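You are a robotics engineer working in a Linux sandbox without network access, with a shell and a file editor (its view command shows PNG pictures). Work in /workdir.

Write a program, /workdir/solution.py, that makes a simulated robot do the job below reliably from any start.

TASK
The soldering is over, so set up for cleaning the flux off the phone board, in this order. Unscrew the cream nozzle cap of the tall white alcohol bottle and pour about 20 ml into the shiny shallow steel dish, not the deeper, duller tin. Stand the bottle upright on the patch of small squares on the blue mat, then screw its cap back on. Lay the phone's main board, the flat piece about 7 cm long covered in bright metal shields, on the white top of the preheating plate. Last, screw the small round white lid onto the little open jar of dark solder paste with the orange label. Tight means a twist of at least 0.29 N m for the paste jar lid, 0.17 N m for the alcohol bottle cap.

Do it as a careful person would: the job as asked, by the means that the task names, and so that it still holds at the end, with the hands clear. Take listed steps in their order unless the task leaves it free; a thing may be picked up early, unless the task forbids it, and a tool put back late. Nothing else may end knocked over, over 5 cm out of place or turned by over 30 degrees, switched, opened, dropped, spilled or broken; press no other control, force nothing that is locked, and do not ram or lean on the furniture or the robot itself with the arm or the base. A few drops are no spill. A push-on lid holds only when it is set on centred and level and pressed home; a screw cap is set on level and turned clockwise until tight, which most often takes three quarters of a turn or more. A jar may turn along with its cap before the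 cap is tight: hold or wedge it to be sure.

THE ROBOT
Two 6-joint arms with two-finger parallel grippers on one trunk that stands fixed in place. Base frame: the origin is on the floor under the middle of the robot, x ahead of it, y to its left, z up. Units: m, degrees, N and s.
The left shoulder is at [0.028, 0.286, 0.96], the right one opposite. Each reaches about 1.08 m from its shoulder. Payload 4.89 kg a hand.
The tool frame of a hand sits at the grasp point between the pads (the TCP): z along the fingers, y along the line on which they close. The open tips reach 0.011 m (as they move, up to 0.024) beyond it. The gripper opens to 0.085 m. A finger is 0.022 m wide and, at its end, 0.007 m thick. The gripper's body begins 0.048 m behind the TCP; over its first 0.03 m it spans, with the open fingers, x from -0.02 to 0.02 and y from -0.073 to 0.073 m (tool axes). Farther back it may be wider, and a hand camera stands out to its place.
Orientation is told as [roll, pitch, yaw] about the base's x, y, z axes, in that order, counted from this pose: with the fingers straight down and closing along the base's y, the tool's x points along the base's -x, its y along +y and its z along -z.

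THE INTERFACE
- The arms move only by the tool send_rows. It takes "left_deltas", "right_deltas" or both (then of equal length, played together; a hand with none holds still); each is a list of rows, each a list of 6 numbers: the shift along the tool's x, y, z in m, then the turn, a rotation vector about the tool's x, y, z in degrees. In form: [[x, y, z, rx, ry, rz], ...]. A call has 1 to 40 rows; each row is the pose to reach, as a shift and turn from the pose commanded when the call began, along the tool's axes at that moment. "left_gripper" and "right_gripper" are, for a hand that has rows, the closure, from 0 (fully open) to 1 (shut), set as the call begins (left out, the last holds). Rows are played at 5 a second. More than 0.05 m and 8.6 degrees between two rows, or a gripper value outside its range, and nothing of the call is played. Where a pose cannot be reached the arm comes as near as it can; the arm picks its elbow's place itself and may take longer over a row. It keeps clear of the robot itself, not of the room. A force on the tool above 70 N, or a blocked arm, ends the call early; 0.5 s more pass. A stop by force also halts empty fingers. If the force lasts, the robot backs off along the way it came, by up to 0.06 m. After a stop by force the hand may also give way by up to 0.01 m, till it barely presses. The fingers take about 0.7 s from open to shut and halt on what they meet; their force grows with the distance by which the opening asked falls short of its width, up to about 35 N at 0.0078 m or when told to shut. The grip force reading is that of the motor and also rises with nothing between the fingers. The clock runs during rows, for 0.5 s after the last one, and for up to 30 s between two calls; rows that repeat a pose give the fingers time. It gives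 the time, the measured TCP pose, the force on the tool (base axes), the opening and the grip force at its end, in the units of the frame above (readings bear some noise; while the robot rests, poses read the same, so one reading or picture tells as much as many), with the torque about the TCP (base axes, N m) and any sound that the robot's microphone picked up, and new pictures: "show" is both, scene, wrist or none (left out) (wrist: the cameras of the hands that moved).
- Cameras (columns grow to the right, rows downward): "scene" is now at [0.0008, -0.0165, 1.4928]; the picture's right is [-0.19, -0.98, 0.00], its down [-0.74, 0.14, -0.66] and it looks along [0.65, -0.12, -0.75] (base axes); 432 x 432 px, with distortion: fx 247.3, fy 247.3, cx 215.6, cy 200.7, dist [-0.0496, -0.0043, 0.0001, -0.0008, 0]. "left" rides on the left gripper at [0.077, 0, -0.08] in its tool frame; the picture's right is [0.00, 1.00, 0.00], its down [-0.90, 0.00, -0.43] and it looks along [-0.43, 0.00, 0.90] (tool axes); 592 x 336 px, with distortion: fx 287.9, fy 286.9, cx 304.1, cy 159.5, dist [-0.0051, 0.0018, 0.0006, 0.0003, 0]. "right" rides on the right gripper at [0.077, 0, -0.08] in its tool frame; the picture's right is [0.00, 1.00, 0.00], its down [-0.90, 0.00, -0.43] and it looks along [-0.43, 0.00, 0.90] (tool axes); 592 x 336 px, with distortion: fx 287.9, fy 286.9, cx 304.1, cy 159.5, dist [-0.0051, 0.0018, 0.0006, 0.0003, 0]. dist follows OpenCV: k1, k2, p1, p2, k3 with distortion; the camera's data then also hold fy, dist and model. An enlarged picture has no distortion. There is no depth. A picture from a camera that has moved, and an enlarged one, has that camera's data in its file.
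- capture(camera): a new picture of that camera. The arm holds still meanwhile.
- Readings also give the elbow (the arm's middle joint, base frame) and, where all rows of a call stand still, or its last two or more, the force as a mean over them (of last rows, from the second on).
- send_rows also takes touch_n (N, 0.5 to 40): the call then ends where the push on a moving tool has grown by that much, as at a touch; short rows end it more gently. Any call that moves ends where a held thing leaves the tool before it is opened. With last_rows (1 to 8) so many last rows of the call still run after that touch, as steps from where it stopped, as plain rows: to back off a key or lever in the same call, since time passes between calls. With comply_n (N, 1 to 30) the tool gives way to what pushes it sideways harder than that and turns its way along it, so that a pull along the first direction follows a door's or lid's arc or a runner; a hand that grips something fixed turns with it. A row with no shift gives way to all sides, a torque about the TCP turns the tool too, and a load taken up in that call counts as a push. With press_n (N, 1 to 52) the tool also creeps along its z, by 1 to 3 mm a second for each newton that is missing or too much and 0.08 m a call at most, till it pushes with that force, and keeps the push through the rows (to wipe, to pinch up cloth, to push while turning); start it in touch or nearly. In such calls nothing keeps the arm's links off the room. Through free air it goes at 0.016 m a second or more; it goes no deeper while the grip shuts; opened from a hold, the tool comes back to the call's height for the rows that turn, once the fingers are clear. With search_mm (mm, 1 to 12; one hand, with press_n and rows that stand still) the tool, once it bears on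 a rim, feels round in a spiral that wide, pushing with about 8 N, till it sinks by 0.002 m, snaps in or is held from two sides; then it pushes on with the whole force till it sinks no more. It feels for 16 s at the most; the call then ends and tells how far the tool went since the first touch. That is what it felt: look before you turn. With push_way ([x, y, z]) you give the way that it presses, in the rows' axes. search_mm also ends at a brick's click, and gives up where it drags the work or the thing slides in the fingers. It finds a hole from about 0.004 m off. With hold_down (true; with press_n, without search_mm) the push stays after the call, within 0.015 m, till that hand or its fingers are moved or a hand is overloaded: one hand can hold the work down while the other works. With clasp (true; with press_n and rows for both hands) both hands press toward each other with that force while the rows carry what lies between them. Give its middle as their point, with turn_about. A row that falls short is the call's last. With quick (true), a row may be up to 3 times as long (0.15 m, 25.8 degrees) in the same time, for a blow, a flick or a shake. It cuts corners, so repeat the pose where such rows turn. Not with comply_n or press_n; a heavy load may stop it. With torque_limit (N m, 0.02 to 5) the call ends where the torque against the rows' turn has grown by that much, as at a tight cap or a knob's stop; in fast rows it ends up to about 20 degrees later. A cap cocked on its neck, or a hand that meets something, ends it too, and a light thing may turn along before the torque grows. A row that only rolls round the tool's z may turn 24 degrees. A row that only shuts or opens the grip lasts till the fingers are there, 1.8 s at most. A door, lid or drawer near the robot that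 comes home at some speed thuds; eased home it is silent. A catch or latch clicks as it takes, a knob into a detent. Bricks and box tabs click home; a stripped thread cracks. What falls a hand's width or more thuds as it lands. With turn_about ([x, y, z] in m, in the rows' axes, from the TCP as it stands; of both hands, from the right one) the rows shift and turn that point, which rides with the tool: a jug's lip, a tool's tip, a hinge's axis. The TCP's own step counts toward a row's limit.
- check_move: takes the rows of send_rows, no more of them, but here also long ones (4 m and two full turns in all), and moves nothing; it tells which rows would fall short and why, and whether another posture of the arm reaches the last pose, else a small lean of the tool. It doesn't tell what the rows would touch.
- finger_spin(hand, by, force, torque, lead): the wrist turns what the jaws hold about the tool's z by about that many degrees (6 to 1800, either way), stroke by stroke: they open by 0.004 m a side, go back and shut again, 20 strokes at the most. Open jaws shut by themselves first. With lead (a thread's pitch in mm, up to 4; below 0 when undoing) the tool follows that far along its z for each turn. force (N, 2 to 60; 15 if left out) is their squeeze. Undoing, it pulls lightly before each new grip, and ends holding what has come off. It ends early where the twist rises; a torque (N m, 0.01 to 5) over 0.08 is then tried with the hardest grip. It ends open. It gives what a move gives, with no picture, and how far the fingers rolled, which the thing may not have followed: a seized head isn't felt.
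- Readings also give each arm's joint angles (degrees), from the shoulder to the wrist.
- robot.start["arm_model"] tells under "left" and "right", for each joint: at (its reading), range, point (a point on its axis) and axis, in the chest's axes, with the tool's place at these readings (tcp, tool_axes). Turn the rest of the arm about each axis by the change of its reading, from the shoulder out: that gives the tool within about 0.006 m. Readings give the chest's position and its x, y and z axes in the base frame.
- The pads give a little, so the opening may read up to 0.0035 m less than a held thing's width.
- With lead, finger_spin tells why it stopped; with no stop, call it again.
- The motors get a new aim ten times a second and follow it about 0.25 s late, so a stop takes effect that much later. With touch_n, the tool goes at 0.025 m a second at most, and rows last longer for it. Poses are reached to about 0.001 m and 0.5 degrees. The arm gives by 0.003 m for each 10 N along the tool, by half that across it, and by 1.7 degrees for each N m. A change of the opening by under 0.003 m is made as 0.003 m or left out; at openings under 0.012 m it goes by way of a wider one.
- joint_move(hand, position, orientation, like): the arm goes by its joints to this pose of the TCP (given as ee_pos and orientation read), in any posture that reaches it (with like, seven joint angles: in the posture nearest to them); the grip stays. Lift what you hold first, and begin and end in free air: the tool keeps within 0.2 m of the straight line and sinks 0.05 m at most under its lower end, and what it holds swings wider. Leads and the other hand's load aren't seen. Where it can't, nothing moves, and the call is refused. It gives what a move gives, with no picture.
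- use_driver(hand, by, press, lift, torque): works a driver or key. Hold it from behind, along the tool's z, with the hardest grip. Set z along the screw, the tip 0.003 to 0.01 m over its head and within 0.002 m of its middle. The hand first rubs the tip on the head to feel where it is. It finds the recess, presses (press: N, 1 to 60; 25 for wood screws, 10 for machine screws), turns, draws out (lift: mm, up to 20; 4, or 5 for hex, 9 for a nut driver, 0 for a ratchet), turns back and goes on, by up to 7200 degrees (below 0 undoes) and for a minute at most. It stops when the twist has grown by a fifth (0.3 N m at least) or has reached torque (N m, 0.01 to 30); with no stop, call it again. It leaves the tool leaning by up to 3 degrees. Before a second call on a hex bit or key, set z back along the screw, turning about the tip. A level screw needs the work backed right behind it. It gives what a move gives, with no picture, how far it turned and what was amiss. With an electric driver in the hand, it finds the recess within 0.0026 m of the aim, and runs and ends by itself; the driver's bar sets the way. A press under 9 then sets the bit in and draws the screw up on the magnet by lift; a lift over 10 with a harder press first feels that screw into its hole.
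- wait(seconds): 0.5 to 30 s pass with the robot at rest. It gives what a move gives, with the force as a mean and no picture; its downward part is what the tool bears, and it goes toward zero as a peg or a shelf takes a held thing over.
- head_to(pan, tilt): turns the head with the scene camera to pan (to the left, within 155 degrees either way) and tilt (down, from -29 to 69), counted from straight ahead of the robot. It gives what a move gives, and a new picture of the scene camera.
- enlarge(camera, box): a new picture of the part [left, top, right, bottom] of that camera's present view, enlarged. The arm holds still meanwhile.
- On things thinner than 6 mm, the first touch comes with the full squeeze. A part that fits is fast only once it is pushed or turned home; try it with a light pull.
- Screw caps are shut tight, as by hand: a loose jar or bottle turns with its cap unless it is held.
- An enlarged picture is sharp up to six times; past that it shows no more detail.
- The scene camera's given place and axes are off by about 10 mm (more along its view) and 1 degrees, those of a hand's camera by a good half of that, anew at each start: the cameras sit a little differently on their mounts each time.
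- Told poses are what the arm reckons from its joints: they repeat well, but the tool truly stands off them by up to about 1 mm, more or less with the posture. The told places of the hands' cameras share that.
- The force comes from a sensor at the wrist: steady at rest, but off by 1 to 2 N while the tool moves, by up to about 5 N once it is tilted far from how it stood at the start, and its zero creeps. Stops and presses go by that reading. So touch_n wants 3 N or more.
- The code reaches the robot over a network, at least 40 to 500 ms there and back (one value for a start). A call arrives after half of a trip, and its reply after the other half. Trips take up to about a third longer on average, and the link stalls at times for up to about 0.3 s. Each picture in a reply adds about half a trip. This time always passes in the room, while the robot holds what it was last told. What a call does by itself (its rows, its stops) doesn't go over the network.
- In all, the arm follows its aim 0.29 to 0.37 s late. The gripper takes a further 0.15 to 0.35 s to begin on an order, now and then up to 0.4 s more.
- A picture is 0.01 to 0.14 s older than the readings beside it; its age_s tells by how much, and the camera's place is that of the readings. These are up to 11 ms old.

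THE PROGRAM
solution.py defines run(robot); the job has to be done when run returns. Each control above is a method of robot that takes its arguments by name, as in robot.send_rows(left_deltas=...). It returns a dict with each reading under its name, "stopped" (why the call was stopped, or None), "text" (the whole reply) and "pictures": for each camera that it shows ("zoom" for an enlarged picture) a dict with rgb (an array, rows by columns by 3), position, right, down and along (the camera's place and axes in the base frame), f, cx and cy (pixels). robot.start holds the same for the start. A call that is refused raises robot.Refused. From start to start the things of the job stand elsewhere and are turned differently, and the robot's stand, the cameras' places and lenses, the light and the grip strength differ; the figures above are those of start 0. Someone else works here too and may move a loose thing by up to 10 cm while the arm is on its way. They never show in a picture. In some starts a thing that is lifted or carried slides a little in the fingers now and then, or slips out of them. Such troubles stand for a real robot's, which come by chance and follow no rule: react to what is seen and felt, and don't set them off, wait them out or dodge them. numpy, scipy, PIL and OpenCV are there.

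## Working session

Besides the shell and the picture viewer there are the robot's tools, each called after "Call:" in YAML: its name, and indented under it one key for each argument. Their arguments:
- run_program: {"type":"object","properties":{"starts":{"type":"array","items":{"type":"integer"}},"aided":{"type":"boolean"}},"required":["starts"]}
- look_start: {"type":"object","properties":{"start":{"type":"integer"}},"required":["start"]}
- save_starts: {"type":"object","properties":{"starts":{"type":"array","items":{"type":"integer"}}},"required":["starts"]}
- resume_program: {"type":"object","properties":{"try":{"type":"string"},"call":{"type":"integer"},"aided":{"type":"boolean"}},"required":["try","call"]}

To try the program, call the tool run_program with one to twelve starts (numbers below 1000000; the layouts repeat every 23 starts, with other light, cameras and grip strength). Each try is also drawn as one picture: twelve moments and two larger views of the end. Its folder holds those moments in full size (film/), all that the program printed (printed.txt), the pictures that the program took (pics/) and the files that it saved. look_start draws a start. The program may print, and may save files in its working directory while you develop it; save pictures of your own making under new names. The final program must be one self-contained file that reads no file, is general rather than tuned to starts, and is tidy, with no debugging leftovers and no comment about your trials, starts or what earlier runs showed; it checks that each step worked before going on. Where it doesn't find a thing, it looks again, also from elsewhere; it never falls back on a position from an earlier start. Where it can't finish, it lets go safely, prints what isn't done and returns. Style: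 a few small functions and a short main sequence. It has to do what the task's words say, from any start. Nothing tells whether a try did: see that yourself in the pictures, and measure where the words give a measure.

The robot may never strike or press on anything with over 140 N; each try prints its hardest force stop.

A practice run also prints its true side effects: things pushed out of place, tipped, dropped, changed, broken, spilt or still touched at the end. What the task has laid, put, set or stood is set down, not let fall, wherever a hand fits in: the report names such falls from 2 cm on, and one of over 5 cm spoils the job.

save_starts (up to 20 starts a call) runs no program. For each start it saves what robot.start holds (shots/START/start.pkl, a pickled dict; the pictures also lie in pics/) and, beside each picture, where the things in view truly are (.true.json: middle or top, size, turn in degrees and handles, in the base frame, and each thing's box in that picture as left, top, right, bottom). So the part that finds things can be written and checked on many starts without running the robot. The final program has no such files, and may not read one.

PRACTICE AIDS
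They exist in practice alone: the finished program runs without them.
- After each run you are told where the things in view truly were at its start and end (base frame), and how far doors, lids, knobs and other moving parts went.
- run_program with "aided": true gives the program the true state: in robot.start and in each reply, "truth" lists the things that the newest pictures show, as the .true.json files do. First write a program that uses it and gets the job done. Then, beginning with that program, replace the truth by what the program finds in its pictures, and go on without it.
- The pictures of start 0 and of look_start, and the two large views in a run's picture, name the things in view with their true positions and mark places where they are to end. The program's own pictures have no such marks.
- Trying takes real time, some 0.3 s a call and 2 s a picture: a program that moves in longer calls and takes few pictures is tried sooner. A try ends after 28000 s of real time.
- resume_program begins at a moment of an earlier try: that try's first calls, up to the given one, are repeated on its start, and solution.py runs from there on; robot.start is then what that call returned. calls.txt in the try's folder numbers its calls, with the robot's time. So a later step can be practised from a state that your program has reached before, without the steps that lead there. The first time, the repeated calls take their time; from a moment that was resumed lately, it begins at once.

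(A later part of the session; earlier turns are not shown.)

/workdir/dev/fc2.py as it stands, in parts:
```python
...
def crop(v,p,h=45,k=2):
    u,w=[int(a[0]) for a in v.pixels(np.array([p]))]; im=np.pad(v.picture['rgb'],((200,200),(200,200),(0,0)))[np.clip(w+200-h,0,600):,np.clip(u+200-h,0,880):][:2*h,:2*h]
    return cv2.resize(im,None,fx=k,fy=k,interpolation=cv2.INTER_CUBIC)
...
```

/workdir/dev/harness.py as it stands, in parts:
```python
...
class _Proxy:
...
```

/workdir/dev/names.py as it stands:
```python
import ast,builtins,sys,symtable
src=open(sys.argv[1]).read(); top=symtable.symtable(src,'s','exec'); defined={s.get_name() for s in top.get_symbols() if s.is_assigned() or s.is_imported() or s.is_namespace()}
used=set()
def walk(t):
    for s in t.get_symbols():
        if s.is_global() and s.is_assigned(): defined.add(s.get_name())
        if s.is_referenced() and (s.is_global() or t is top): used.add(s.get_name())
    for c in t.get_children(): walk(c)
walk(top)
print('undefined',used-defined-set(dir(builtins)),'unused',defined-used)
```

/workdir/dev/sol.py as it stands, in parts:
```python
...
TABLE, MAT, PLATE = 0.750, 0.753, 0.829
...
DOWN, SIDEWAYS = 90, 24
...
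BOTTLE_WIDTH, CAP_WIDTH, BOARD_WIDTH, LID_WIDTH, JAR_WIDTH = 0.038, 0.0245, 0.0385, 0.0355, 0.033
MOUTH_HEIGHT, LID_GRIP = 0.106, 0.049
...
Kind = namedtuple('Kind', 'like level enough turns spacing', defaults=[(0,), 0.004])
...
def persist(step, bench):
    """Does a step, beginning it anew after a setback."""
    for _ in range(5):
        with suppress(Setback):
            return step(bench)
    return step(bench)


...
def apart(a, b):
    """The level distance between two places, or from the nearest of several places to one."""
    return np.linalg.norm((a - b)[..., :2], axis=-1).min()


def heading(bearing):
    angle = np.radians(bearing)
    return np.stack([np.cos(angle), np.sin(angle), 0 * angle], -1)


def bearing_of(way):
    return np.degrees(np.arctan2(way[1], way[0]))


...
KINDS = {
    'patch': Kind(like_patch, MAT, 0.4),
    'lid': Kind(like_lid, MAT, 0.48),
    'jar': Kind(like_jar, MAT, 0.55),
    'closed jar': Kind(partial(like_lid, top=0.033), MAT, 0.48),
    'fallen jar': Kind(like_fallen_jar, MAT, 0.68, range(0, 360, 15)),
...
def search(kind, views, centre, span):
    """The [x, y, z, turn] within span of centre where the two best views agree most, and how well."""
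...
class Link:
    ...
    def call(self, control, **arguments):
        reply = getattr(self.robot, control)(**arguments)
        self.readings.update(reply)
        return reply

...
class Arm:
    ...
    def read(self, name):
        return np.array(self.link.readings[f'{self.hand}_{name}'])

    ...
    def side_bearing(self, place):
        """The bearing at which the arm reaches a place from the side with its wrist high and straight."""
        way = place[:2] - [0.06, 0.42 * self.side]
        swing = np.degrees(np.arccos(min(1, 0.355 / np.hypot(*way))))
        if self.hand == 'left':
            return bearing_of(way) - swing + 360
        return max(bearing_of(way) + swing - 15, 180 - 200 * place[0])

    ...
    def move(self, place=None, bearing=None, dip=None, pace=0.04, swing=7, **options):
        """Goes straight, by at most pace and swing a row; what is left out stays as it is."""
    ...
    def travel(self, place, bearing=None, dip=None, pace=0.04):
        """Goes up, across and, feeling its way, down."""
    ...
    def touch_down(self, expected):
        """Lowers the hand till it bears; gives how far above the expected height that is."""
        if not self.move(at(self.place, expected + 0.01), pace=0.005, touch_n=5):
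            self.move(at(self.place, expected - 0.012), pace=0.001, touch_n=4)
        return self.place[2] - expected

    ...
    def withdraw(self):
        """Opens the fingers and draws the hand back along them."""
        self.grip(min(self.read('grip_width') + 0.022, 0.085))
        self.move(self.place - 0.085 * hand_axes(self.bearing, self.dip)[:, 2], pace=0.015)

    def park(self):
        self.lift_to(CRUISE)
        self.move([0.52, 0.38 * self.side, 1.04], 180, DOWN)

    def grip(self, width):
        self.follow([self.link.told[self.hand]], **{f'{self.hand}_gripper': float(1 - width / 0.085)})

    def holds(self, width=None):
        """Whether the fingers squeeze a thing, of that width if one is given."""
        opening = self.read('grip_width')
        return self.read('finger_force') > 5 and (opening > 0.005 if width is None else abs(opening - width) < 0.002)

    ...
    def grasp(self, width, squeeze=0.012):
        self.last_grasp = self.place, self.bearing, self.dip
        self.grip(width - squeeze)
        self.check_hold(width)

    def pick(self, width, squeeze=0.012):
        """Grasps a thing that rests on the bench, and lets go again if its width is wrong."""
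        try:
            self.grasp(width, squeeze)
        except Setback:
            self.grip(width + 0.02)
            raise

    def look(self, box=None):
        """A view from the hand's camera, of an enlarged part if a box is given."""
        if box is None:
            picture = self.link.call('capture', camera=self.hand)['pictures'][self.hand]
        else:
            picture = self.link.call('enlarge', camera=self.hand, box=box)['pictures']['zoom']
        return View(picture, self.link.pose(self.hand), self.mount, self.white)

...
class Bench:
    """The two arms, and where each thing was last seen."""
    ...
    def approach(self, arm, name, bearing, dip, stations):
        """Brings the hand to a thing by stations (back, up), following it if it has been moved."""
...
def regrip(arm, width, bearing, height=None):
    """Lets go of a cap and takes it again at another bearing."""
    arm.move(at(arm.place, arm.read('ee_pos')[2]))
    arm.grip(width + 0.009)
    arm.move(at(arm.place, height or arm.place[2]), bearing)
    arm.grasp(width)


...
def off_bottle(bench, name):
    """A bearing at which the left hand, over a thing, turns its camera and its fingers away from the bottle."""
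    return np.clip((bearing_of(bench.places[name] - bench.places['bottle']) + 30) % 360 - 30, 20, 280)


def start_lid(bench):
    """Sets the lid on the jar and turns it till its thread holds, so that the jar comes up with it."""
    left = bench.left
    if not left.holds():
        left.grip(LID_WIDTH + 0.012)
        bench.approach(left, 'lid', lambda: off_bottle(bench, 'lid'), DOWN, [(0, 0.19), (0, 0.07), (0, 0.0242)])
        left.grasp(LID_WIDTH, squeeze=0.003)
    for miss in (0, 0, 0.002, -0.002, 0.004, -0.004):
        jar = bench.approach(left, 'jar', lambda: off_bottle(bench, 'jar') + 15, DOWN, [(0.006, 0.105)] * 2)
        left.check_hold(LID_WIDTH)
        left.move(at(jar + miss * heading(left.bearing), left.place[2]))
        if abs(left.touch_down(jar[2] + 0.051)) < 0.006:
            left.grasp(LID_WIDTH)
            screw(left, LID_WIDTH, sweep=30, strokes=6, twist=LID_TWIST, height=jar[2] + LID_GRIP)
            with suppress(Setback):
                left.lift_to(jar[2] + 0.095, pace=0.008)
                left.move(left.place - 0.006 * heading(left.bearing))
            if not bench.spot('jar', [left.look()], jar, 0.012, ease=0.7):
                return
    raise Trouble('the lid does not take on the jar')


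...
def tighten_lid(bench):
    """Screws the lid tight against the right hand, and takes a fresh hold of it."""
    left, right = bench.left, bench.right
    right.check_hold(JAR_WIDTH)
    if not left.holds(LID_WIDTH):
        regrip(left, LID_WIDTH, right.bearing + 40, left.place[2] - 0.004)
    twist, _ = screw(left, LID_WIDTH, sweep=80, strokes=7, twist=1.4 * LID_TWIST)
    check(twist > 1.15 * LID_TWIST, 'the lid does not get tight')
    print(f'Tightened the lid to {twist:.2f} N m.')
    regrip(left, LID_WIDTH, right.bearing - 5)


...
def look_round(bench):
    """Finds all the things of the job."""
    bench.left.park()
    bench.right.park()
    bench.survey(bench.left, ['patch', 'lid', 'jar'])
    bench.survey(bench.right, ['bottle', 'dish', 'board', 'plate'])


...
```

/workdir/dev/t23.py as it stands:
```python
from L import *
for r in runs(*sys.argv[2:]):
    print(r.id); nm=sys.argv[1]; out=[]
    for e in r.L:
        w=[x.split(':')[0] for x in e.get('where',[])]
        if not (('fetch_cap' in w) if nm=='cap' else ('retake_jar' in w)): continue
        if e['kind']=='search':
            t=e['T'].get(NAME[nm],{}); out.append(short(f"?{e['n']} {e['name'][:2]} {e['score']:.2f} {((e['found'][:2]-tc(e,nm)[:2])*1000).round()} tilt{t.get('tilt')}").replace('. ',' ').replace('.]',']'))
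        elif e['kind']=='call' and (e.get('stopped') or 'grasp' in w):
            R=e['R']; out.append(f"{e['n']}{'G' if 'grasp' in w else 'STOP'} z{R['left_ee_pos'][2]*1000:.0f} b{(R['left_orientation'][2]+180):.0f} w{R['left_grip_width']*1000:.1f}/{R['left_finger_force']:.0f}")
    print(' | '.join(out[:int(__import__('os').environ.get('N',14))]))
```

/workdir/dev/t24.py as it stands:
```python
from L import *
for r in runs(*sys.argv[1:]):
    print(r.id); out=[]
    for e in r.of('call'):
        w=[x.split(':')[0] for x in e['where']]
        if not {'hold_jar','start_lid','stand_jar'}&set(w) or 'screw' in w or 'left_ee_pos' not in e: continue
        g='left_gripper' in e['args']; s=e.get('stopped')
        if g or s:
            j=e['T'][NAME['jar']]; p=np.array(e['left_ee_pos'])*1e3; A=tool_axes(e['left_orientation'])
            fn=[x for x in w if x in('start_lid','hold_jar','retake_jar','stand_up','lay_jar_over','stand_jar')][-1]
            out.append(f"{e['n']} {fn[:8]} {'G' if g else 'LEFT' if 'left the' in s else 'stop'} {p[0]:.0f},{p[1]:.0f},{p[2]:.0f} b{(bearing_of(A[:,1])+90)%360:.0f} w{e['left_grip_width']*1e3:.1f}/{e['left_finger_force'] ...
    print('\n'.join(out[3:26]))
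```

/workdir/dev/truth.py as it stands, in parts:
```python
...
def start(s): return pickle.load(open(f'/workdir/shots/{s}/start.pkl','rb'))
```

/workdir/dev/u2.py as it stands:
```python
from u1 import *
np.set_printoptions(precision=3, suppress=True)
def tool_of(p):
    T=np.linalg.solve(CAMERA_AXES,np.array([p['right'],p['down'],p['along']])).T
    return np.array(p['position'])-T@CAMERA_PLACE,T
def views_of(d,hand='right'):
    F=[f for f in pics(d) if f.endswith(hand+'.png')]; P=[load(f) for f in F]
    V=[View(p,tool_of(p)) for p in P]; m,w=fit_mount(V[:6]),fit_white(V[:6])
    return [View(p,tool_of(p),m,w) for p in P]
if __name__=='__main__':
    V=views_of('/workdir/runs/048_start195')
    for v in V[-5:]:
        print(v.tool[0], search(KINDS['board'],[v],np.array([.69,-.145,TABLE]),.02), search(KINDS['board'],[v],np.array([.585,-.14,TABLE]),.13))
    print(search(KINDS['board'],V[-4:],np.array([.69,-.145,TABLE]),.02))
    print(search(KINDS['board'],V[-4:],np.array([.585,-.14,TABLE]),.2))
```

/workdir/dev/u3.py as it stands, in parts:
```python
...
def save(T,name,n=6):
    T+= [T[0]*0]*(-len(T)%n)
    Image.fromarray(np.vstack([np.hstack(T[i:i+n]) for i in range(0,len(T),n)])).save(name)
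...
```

View /tmp/c.png

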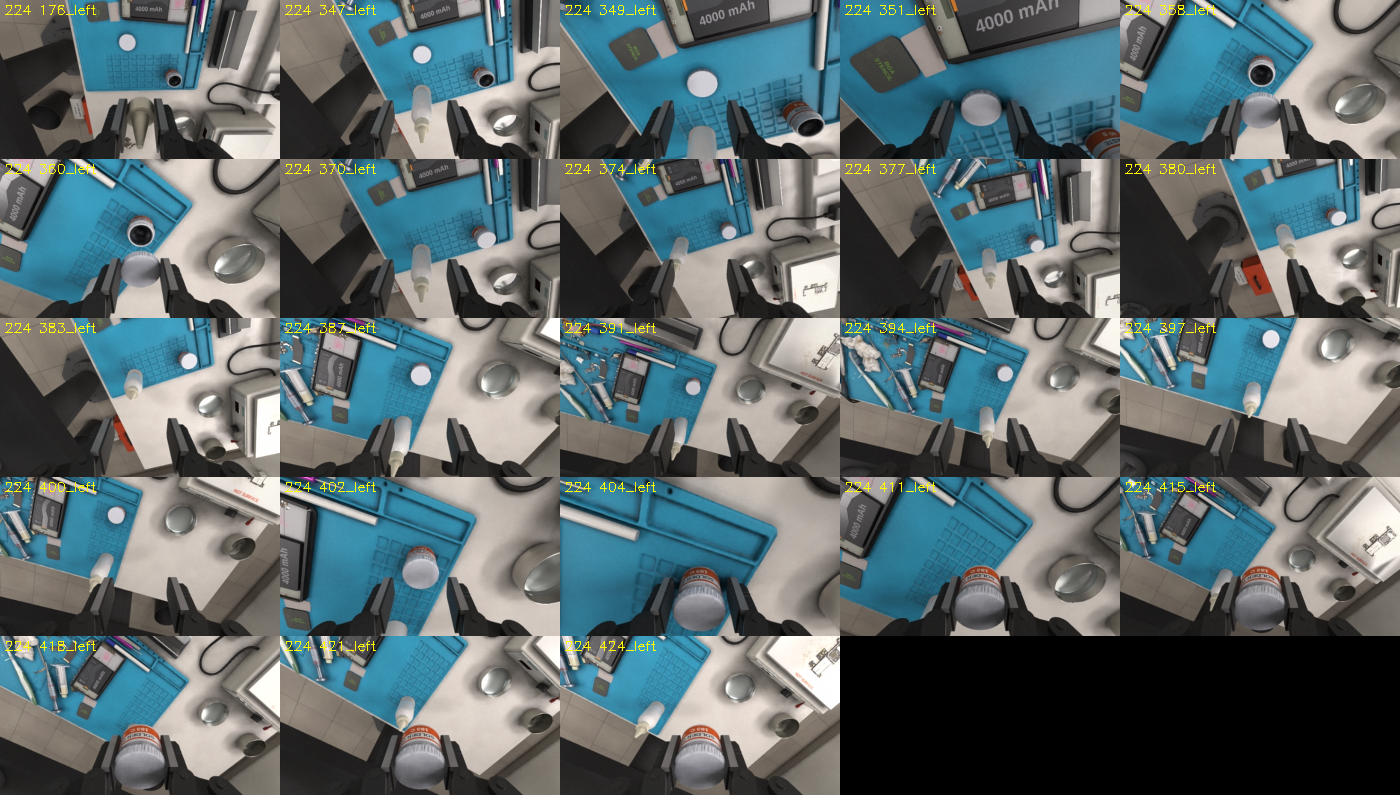

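```bash
cd /workdir/dev; cat mk.sh; cat x17.py; cat u1.py; cat > t30.py <<'E'
from u2 import *
V=views_of('/workdir/runs/058_start224','left')
jar=np.array([.576,.109,MAT])
for v in V[15:32]:
    print(v.tool[0],[(n,)+tuple(np.round(x,3) for x in search(KINDS[n],[v],jar,.02)) for n in('jar','closed jar')])
E
python t30.py; python - <<'E'
from PIL import Image
import numpy as np
d='/workdir/runs/058_start224/pics/'
Image.fromarray(np.hstack([np.array(Image.open(d+f+'_left.png').convert('RGB').crop((210,90,390,300)).resize((450,525),Image.LANCZOS)) for f in('351','358','360','402')])).save('/tmp/b.png')
E
```

```text
#!/bin/bash
cd /workdir/dev; cat sol.py harness.py "$@" > /workdir/solution.py; python -c "import sys; sys.path.insert(0,'/workdir'); import solution"
python /workdir/dev/names.py /workdir/solution.py

# practice of the jar recoveries alone: the harness stands the jar on its lid, and later drops it askew
def _invert(bench):
    left, spot = bench.left, clear_end(bench)
    left.carry(spot + .075 * Z, ACROSS, 30); left.touch_down(MAT + .035); left.grip(.05)
    kind = KINDS['fallen jar']
    KINDS['fallen jar'] = kind._replace(like=lambda v, p, g: like_fallen_jar(v, np.c_[p[:, :3] + .006 * heading(p[:, 3]), p[:, 3] + 180], g))
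    bench.places['fallen jar'], bench.turns['fallen jar'] = spot, left.bearing
    try: stand_jar_up(bench)
    finally: KINDS['fallen jar'] = kind
    left.lift_to(.95); print('inverted', _Proxy.n, end='; ')
def _run(robot):
    rng = np.random.default_rng(int(abs(robot.start['left_ee_pos'][0]) * 1e4))
    bench = Bench(robot); left, right = bench.left, bench.right
    look_round(bench); persist(take_bottle, bench); patch = bench.places['patch']
    others = np.array([bench.places[n] for n in ('jar', 'lid', 'board')])
    spot = max([patch + [x, -0.018, 0] for x in np.linspace(-0.058, 0.058, 21)], key=lambda s: min(0.11, apart(others, s)) - 0.05 * apart(s, patch))
    b = right.side_bearing(spot); right.travel(spot - .008 * heading(b) + .11 * Z, b); right.touch_down(MAT + .056); right.withdraw(); right.park()
    bench.places['bottle'] = spot
    persist(start_lid, bench)
    with suppress(Setback): _invert(bench)
    persist(hold_jar, bench); persist(tighten_lid, bench)
    right.withdraw(); right.park()
    left.move(bearing=np.clip(off_bottle(bench, 'jar'), 60, 200)); left.move(dip=rng.uniform(100, 125)); left.grip(.045); left.lift_to(.9); left.move(dip=DOWN)
    print('dropped', _Proxy.n, [t.get('tilt') for t in left.link.readings['truth'] if t['name'] == 'solder paste jar'], end='; ')
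    persist(stand_jar, bench); print('done')
import glob,sys,json,numpy as np,cv2,re
from PIL import Image
from sol import *
def pics(d): return sorted(glob.glob(d+'/pics/*.png'),key=lambda f:int(f.split('/')[-1].split('_')[0]))[3:]
def load(f): p=json.load(open(f[:-4]+'.json')); p['rgb']=np.array(Image.open(f).convert('RGB')); return p
class A:
    def check_hold(s,w): pass
    def look(s): return View(s.p,(np.zeros(3),np.eye(3)))
if __name__=='__main__':
  for d in sorted(glob.glob(f'/workdir/runs/{sys.argv[1]}_*')):
    F=pics(d); s=''.join({'left':'l','right':'r'}.get(f.split('_')[-1][:-4],'z') for f in F)
    i=s.index('r'); V=[View(load(f),(np.zeros(3),np.eye(3))) for f in F[i:i+6]]; a=A(); a.mount,a.white=fit_mount(V),fit_white(V)
    a.p=load(F[s.index('r',s.rindex('z'))+1]); st=bottle_seat(a)
    print(d[-3:],'lean',st.dip-24,'slide %.0f mm'%(-56-1000*(hand_axes(0,st.dip)@st.foot)[2]),[f'{m.group(1)}{len(m.group(0))}' for m in re.finditer(r'(.)\1*',s)])
[0.468 0.189 0.824] [('jar', array([0.575, 0.108, 0.753, 0.   ]), np.float64(0.883)), ('closed jar', array([0.585, 0.087, 0.753, 0.   ]), np.float64(0.198))]
[0.469 0.189 0.778] [('jar', array([0.548, 0.081, 0.753, 0.   ]), np.float64(0.0)), ('closed jar', array([0.548, 0.081, 0.753, 0.   ]), np.float64(0.0))]
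[0.569 0.104 0.859] [('jar', array([0.575, 0.108, 0.753, 0.   ]), np.float64(0.912)), ('closed jar', array([0.548, 0.093, 0.753, 0.   ]), np.float64(0.047))]
[0.571 0.105 0.859] [('jar', array([0.575, 0.108, 0.753, 0.   ]), np.float64(0.915)), ('closed jar', array([0.548, 0.094, 0.753, 0.   ]), np.float64(0.065))]
[0.47  0.189 0.943] [('jar', array([0.557, 0.129, 0.753, 0.   ]), np.float64(0.094)), ('closed jar', array([0.575, 0.106, 0.753, 0.   ]), np.float64(0.529))]
[0.53  0.189 1.021] [('jar', array([0.557, 0.13 , 0.753, 0.   ]), np.float64(0.151)), ('closed jar', array([0.574, 0.106, 0.753, 0.   ]), np.float64(0.69))]
[0.47  0.25  1.021] [('jar', array([0.55 , 0.122, 0.753, 0.   ]), np.float64(0.097)), ('closed jar', array([0.574, 0.107, 0.753, 0.   ]), np.float64(0.538))]
[0.41  0.189 1.021] [('jar', array([0.548, 0.116, 0.753, 0.   ]), np.float64(0.069)), ('closed jar', array([0.575, 0.106, 0.753, 0.   ]), np.float64(0.721))]
[0.47  0.129 1.021] [('jar', array([0.552, 0.124, 0.753, 0.   ]), np.float64(0.113)), ('closed jar', array([0.574, 0.106, 0.753, 0.   ]), np.float64(0.745))]
[0.573 0.105 0.944] [('jar', array([0.555, 0.131, 0.753, 0.   ]), np.float64(0.03)), ('closed jar', array([0.574, 0.108, 0.753, 0.   ]), np.float64(0.76))]
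[0.633 0.105 1.021] [('jar', array([0.591, 0.085, 0.753, 0.   ]), np.float64(0.15)), ('closed jar', array([0.574, 0.109, 0.753, 0.   ]), np.float64(0.744))]
[0.573 0.165 1.021] [('jar', array([0.557, 0.132, 0.753, 0.   ]), np.float64(0.115)), ('closed jar', array([0.574, 0.108, 0.753, 0.   ]), np.float64(0.745))]
[0.513 0.105 1.021] [('jar', array([0.55 , 0.124, 0.753, 0.   ]), np.float64(0.065)), ('closed jar', array([0.574, 0.108, 0.753, 0.   ]), np.float64(0.715))]
[0.574 0.045 1.021] [('jar', array([0.551, 0.127, 0.753, 0.   ]), np.float64(0.042)), ('closed jar', array([0.574, 0.109, 0.753, 0.   ]), np.float64(0.738))]
[0.574 0.107 0.823] [('jar', array([0.548, 0.126, 0.753, 0.   ]), np.float64(0.063)), ('closed jar', array([0.573, 0.107, 0.753, 0.   ]), np.float64(0.782))]
[0.574 0.107 0.778] [('jar', array([0.583, 0.082, 0.753, 0.   ]), np.float64(0.179)), ('closed jar', array([0.573, 0.107, 0.753, 0.   ]), np.float64(0.191))]
[0.571 0.104 0.858] [('jar', array([0.586, 0.092, 0.753, 0.   ]), np.float64(0.023)), ('closed jar', array([0.56 , 0.084, 0.753, 0.   ]), np.float64(0.02))]
```

View /tmp/b.png

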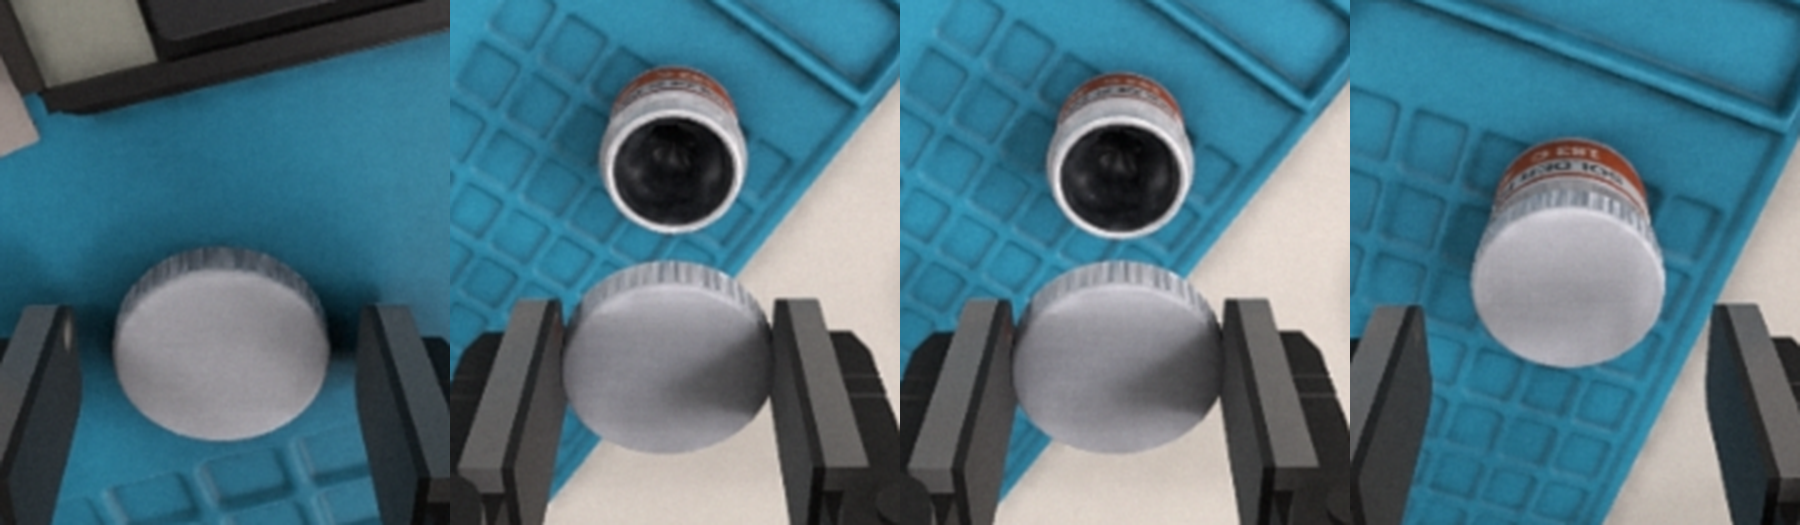

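```bash
cd /workdir/dev; cat harness.py; grep -n capture ../runs/058_start223/calls.txt | tail -4; sed -n 275,300p ../runs/058_start223/calls.txt | tr '\n' '|'; cat > /tmp/h.py <<'E'

def run(robot):
    bench = Bench(robot); left = bench.left; link = left.link; call = link.call
    def logged(control, **a):
        r = call(control, **a)
        print(control, {k: v for k, v in a.items() if 'deltas' not in k}, r.get('t'), r.get('left_ee_pos'), r.get('left_grip_width'), r.get('left_finger_force'), r.get('left_force'), r.get('stopped'), [l for l in r['text'].split('\n') if 'sound' in l.lower() or 'thud' in l])
        return r
    link.call = logged
    print(left.place, left.read('grip_width'), left.read('finger_force'))
    try:
        print(left.touch_down(MAT + 0.051)); left.grasp(LID_WIDTH)
    except Trouble as t: print(t)
    left.look()
E
cat sol.py /tmp/h.py > ../solution.py
```

```text
# ======== development harness (not part of the solution)
import pickle as _pk, sys as _sys, time as _time, traceback as _tb
_run, _search, _level, _mount, _white = run, search, liquid_level, fit_mount, fit_white
_LOG = []
def _where():
    f, names = _sys._getframe(2), []
    while f:
        if f.f_globals is globals() and not f.f_code.co_name.startswith(('_', '<')) and f.f_code.co_name not in ('call', 'run', 'follow'): names.append(f'{f.f_code.co_name}:{f.f_lineno}')
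        f = f.f_back
    return names[::-1]
class _Proxy:
    n = 0
    def __init__(s, robot): s.r = robot; s.start = robot.start; s.Refused = robot.Refused
    def __getattr__(s, name):
        def _call(**k):
            rep = getattr(s.r, name)(**k); _Proxy.n += 1
            for p in (rep.get('pictures') or {}).values(): p['n'] = _Proxy.n
            _LOG.append(dict(kind='call', n=_Proxy.n, name=name, where=_where(), args={a: (v[-1], len(v)) if a.endswith('deltas') else v for a, v in k.items()},
                             extra=[l for l in rep['text'].split('\n') if not l.startswith(('left_', 'right_', 'chest', 'head', 't:', 'truth'))],
                             **{a: v for a, v in rep.items() if a not in ('pictures', 'text')}))
            return rep
        return _call
def search(kind, views, centre, span):
    t = _time.process_time(); found, score = _search(kind, views, centre, span)
    if 'bottle_seat' not in _where()[-1]: _LOG.append(dict(kind='search', n=_Proxy.n, name=[k for k, v in KINDS.items() if v is kind][0], where=_where(), views=[(v.picture.get('n'), v.tool) for v in views], centre=centre, span=span, found=found, score=score, cpu=_time.process_time() - t))
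    return found, score
def _logged(kind, f):
    def _g(*a):
        v = f(*a); _LOG.append(dict(kind=kind, n=_Proxy.n, value=tuple(v) if kind == 'seat' else v)); return v
    return _g
liquid_level, fit_mount, fit_white = _logged('level', _level), _logged('mount', _mount), _logged('white', _white)
bottle_seat = _logged('seat', lambda a, f=bottle_seat: f(a))
_let_go = let_go
def let_go(arm):
    if arm.hand == 'right':
        print('AT', _Proxy.n, [f'{f.name}:{f.lineno}' for f in _tb.extract_tb(_sys.exc_info()[2])][1:])
        _LOG.append(dict(kind='exc', n=_Proxy.n, value=_tb.format_exc()))
    _let_go(arm)
def run(robot):
    try: _run(_Proxy(robot))
    except Exception as e:
        print('EXC', repr(e)[:150], [f'{f.name}:{f.lineno}' for f in _tb.extract_tb(e.__traceback__)][2:])
        _LOG.append(dict(kind='exc', n=_Proxy.n, value=_tb.format_exc()))
    _pk.dump(_LOG, open('log.pkl', 'wb'))
276:276 493.8 s capture
278:278 495.0 s capture
319:319 555.8 s capture
362:362 642.3 s capture
275 493.6 s send_rows|276 493.8 s capture|277 494.9 s send_rows|278 495.0 s capture|279 496.1 s send_rows|280 497.1 s send_rows|281 499.7 s send_rows|282 503.1 s send_rows|283 504.2 s send_rows|284 505.4 s send_rows|285 507.0 s send_rows|286 508.4 s send_rows|287 509.4 s send_rows|288 510.9 s send_rows|289 512.7 s send_rows|290 514.3 s send_rows|291 515.9 s send_rows|292 517.3 s send_rows|293 518.3 s send_rows|294 519.7 s send_rows|295 521.5 s send_rows|296 523.2 s send_rows|297 524.8 s send_rows|298 526.2 s send_rows|299 527.2 s send_rows|300 528.6 s send_rows|
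```

Call:
resume_program:
  try: "058_start224"
  call: 319

```text
start 224: the program ran to its end; ended at 531 s after 3 calls; force stops 0; side effects: none; picture: runs/059_start224/film.png
truly, at the start (base frame, m): alcohol bottle middle [0.42, -0.054, 0.803], turned -41.0 degrees; steel dipping dish middle [0.614, -0.037, 0.764], turned 88.0 degrees; mat screw grid top [0.499, 0.124, 0.753], turned -90.0 degrees; phone main board middle [0.45, -0.13, 0.751], turned 49.0 degrees; preheating plate top top [0.755, -0.11, 0.829], turned -90.0 degrees; solder paste jar middle [0.576, 0.109, 0.768], turned 141.0 degrees; alcohol bottle cap middle [0.42, -0.054, 0.865], turned -41.0 degrees; tweezers arm middle [0.627, 0.261, 0.757], turned to -0.0 degrees (shut 0.0, open 3.0); purple screwdriver middle [0.621, 0.253, 0.757], turned 2.0 degrees; marker pen cap middle [0.603, 0.272, 0.757], turned -1.0 degrees; marker pen middle [0.603, 0.222, 0.757], turned -1.0 degrees; tweezers middle [0.627, 0.268, 0.754], turned -177.0 degrees; iron stand middle [0.685, 0.215, 0.772], turned -90.0 degrees; vibration motor middle [0.581, 0.307, 0.754], turned -90.0 degrees; solder mask vial middle [0.622, 0.358, 0.759], turned 1.0 degrees; opened phone middle [0.529, 0.268, 0.757], turned -91.0 degrees
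truly, at the end (base frame, m): alcohol bottle middle [0.442, 0.105, 0.806], turned -39.0 degrees; steel dipping dish middle [0.614, -0.037, 0.764], turned 88.0 degrees; phone main board middle [0.754, -0.108, 0.83], turned 89.0 degrees; preheating plate top top [0.755, -0.11, 0.829], turned -90.0 degrees; solder paste jar middle [0.576, 0.109, 0.768], turned 141.0 degrees; paste jar lid middle [0.576, 0.109, 0.785], turned -119.0 degrees; marker pen middle [0.603, 0.222, 0.757], turned -1.0 degrees; alcohol bottle cap middle [0.442, 0.105, 0.868], turned 57.0 degrees; iron stand middle [0.685, 0.215, 0.772], turned -90.0 degrees; preheating plate cord middle [0.731, 0.056, 0.766]; purple screwdriver middle [0.621, 0.253, 0.757], turned 2.0 degrees; opened phone middle [0.529, 0.268, 0.757], turned -91.0 degrees; phone battery middle [0.517, 0.27, 0.76], turned -91.0 degrees; plastic pry pick middle [0.445, 0.25, 0.753], turned -90.0 degrees; stencil case middle [0.412, 0.25, 0.754], turned -90.0 degrees; flex cable middle [0.533, 0.339, 0.755], turned -90.0 degrees
truly, parts that move: tweezers arm turns from 0 (shut) to 3 (open) degrees: -0 at the start, -0 to -0 on the way, -0 at the end; plate temperature dial turns from 0 (shut) to 270 (open) degrees: 0 at the start, 0 to 0 on the way, 0 at the end; preheating plate switch turns from 0 (shut) to 44 (open) degrees: -0 at the start, -0 to -0 on the way, -0 at the end
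[0.5759 0.109  0.8584] 0.0355 11.8
send_rows {'touch_n': 5} 530.0 [0.5762, 0.1087, 0.8142] 0.0325 0.1 [0.2, -0.5, 1.0] stopped in row 9 (left hand): the held thing left the tool; the commanded pose is now the measured one []
send_rows {} 530.9 [0.5762, 0.1087, 0.8143] 0.0325 0.0 [0.5, -0.7, 1.0] None []
stopped in row 9 (left hand): the held thing left the tool; the commanded pose is now the measured one
capture {'camera': 'left'} None None None None None None []
```

```bash
cd /workdir/dev; python - <<'E'
s=open('sol.py').read()
old=s[s.index('def start_lid(bench):'):s.index('    for miss in (0, 0, 0.002')]
new='''def take_lid(bench):
    """Picks the lid up from the mat, or from the top of the jar if it has slipped onto that."""
    def bearing():
        away, way = off_bottle(bench, name), jar - bench.places[name]
        in_line = np.clip((bearing_of(way) - away + 90) % 180 - 90, -40, 40)
        return away + in_line if 0.03 < np.linalg.norm(way) < 0.052 else away

    left, jar = bench.left, bench.places['jar']
    left.grip(LID_WIDTH + 0.012)
    left.travel(jar + 0.19 * Z, off_bottle(bench, 'jar'), DOWN)
    views = [left.look()]
    covered = not bench.spot('jar', views, jar, 0.012) and bench.spot('lid on jar', views, jar, 0.012, ease=0.85)
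    name, rise = ('lid on jar', 0.028) if covered else ('lid', 0)
    bench.approach(left, name, bearing, DOWN, [(0, 0.19), (0, 0.07 + rise), (0, 0.0242 + rise)])
    left.pick(LID_WIDTH, squeeze=0.003)


def start_lid(bench):
    """Sets the lid on the jar and turns it till its thread holds, so that the jar comes up with it."""
    left = bench.left
    if not left.holds():
        take_lid(bench)
'''
s=s.replace(old,new)
s=s.replace("""    'closed jar': Kind(""","""    'lid on jar': Kind(partial(like_lid, top=0.0355), MAT, 0.48),
    'closed jar': Kind(""")
s=s.replace("regrip(left, LID_WIDTH, right.bearing - 5)","regrip(left, LID_WIDTH, right.bearing - 14)")
open('sol.py','w').write(s)
E
cat > x18.py <<'E'

# practice of the lid recovery alone: the harness lets the lid fall over the jar once
def _run(robot):
    rng = np.random.default_rng(int(abs(robot.start['left_ee_pos'][0]) * 1e4))
    bench = Bench(robot); left, right = bench.left, bench.right
    look_round(bench); persist(take_bottle, bench); patch = bench.places['patch']
    others = np.array([bench.places[n] for n in ('jar', 'lid', 'board')])
    spot = max([patch + [x, -0.018, 0] for x in np.linspace(-0.058, 0.058, 21)], key=lambda s: min(0.11, apart(others, s)) - 0.05 * apart(s, patch))
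    b = right.side_bearing(spot); right.travel(spot - .008 * heading(b) + .11 * Z, b); right.touch_down(MAT + .056); right.withdraw(); right.park()
    bench.places['bottle'] = spot
    persist(take_lid, bench)
    off, h = rng.choice([0, .003, .006, .006, .012, .025]), rng.uniform(.06, .105)
    with suppress(Setback):
        jar = bench.approach(left, 'jar', lambda: off_bottle(bench, 'jar') + 15, DOWN, [(0.006, 0.105)] * 2)
        left.move(jar + off * heading(left.bearing + (180 if off < .01 else rng.choice([90, -90]))) + h * Z); left.grip(.045)
    r = left.link.call('wait', seconds=1); r = left.link.call('capture', camera='left')
    print('dropped', off, round(h, 3), _Proxy.n, [(t['name'][-3:], np.round(t['middle'], 3).tolist(), t.get('tilt')) for t in r['truth'] if 'paste jar' in t['name']])
    persist(start_lid, bench); print('done', _Proxy.n)
    left.touch_down(MAT + LID_GRIP); left.withdraw()
E
sed -i "s/for n in('jar','closed jar')/for n in('jar','lid on jar')/; s/V\[15:32\]/V[24:25]+V[29:30]/" t30.py; python t30.py; ./mk.sh x18.py; awk 'length>120' sol.py; grep -n "middle" t24.py t23.py L.py | head -3; ls ../shots | head -2; head -c 400 $(ls ../shots/*/pics/*.true.json ../shots/*/*.true.json 2>/dev/null | head -1)
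```

```text
[0.573 0.105 0.944] [('jar', array([0.555, 0.131, 0.753, 0.   ]), np.float64(0.03)), ('lid on jar', array([0.574, 0.108, 0.753, 0.   ]), np.float64(0.766))]
[0.574 0.107 0.823] [('jar', array([0.548, 0.126, 0.753, 0.   ]), np.float64(0.063)), ('lid on jar', array([0.575, 0.107, 0.753, 0.   ]), np.float64(0.727))]
undefined set() unused set()
0
1
{"time_s": 0.0, "things": [{"name": "alcohol bottle", "centre": [0.468, -0.113, 0.803], "size": [0.039, 0.039, 0.106], "yaw": 81.0, "tilt": 0, "foot_top_z": [0.75, 0.856], "box": [-12, -19, 84, 6]}, {"name": "steel dipping dish", "centre": [0.625, -0.109, 0.764], "size": [0.072, 0.07, 0.028], "yaw": -157.0, "tilt": 0, "foot_top_z": [0.75, 0.778], "box": [67, 94, 134, 151]}, {"name": "mat screw gri
```

```bash
cd /workdir/dev; sed -i "s/t\['middle'\]/t['centre']/" x18.py; ./mk.sh x18.py
```

```text
undefined set() unused set()
```

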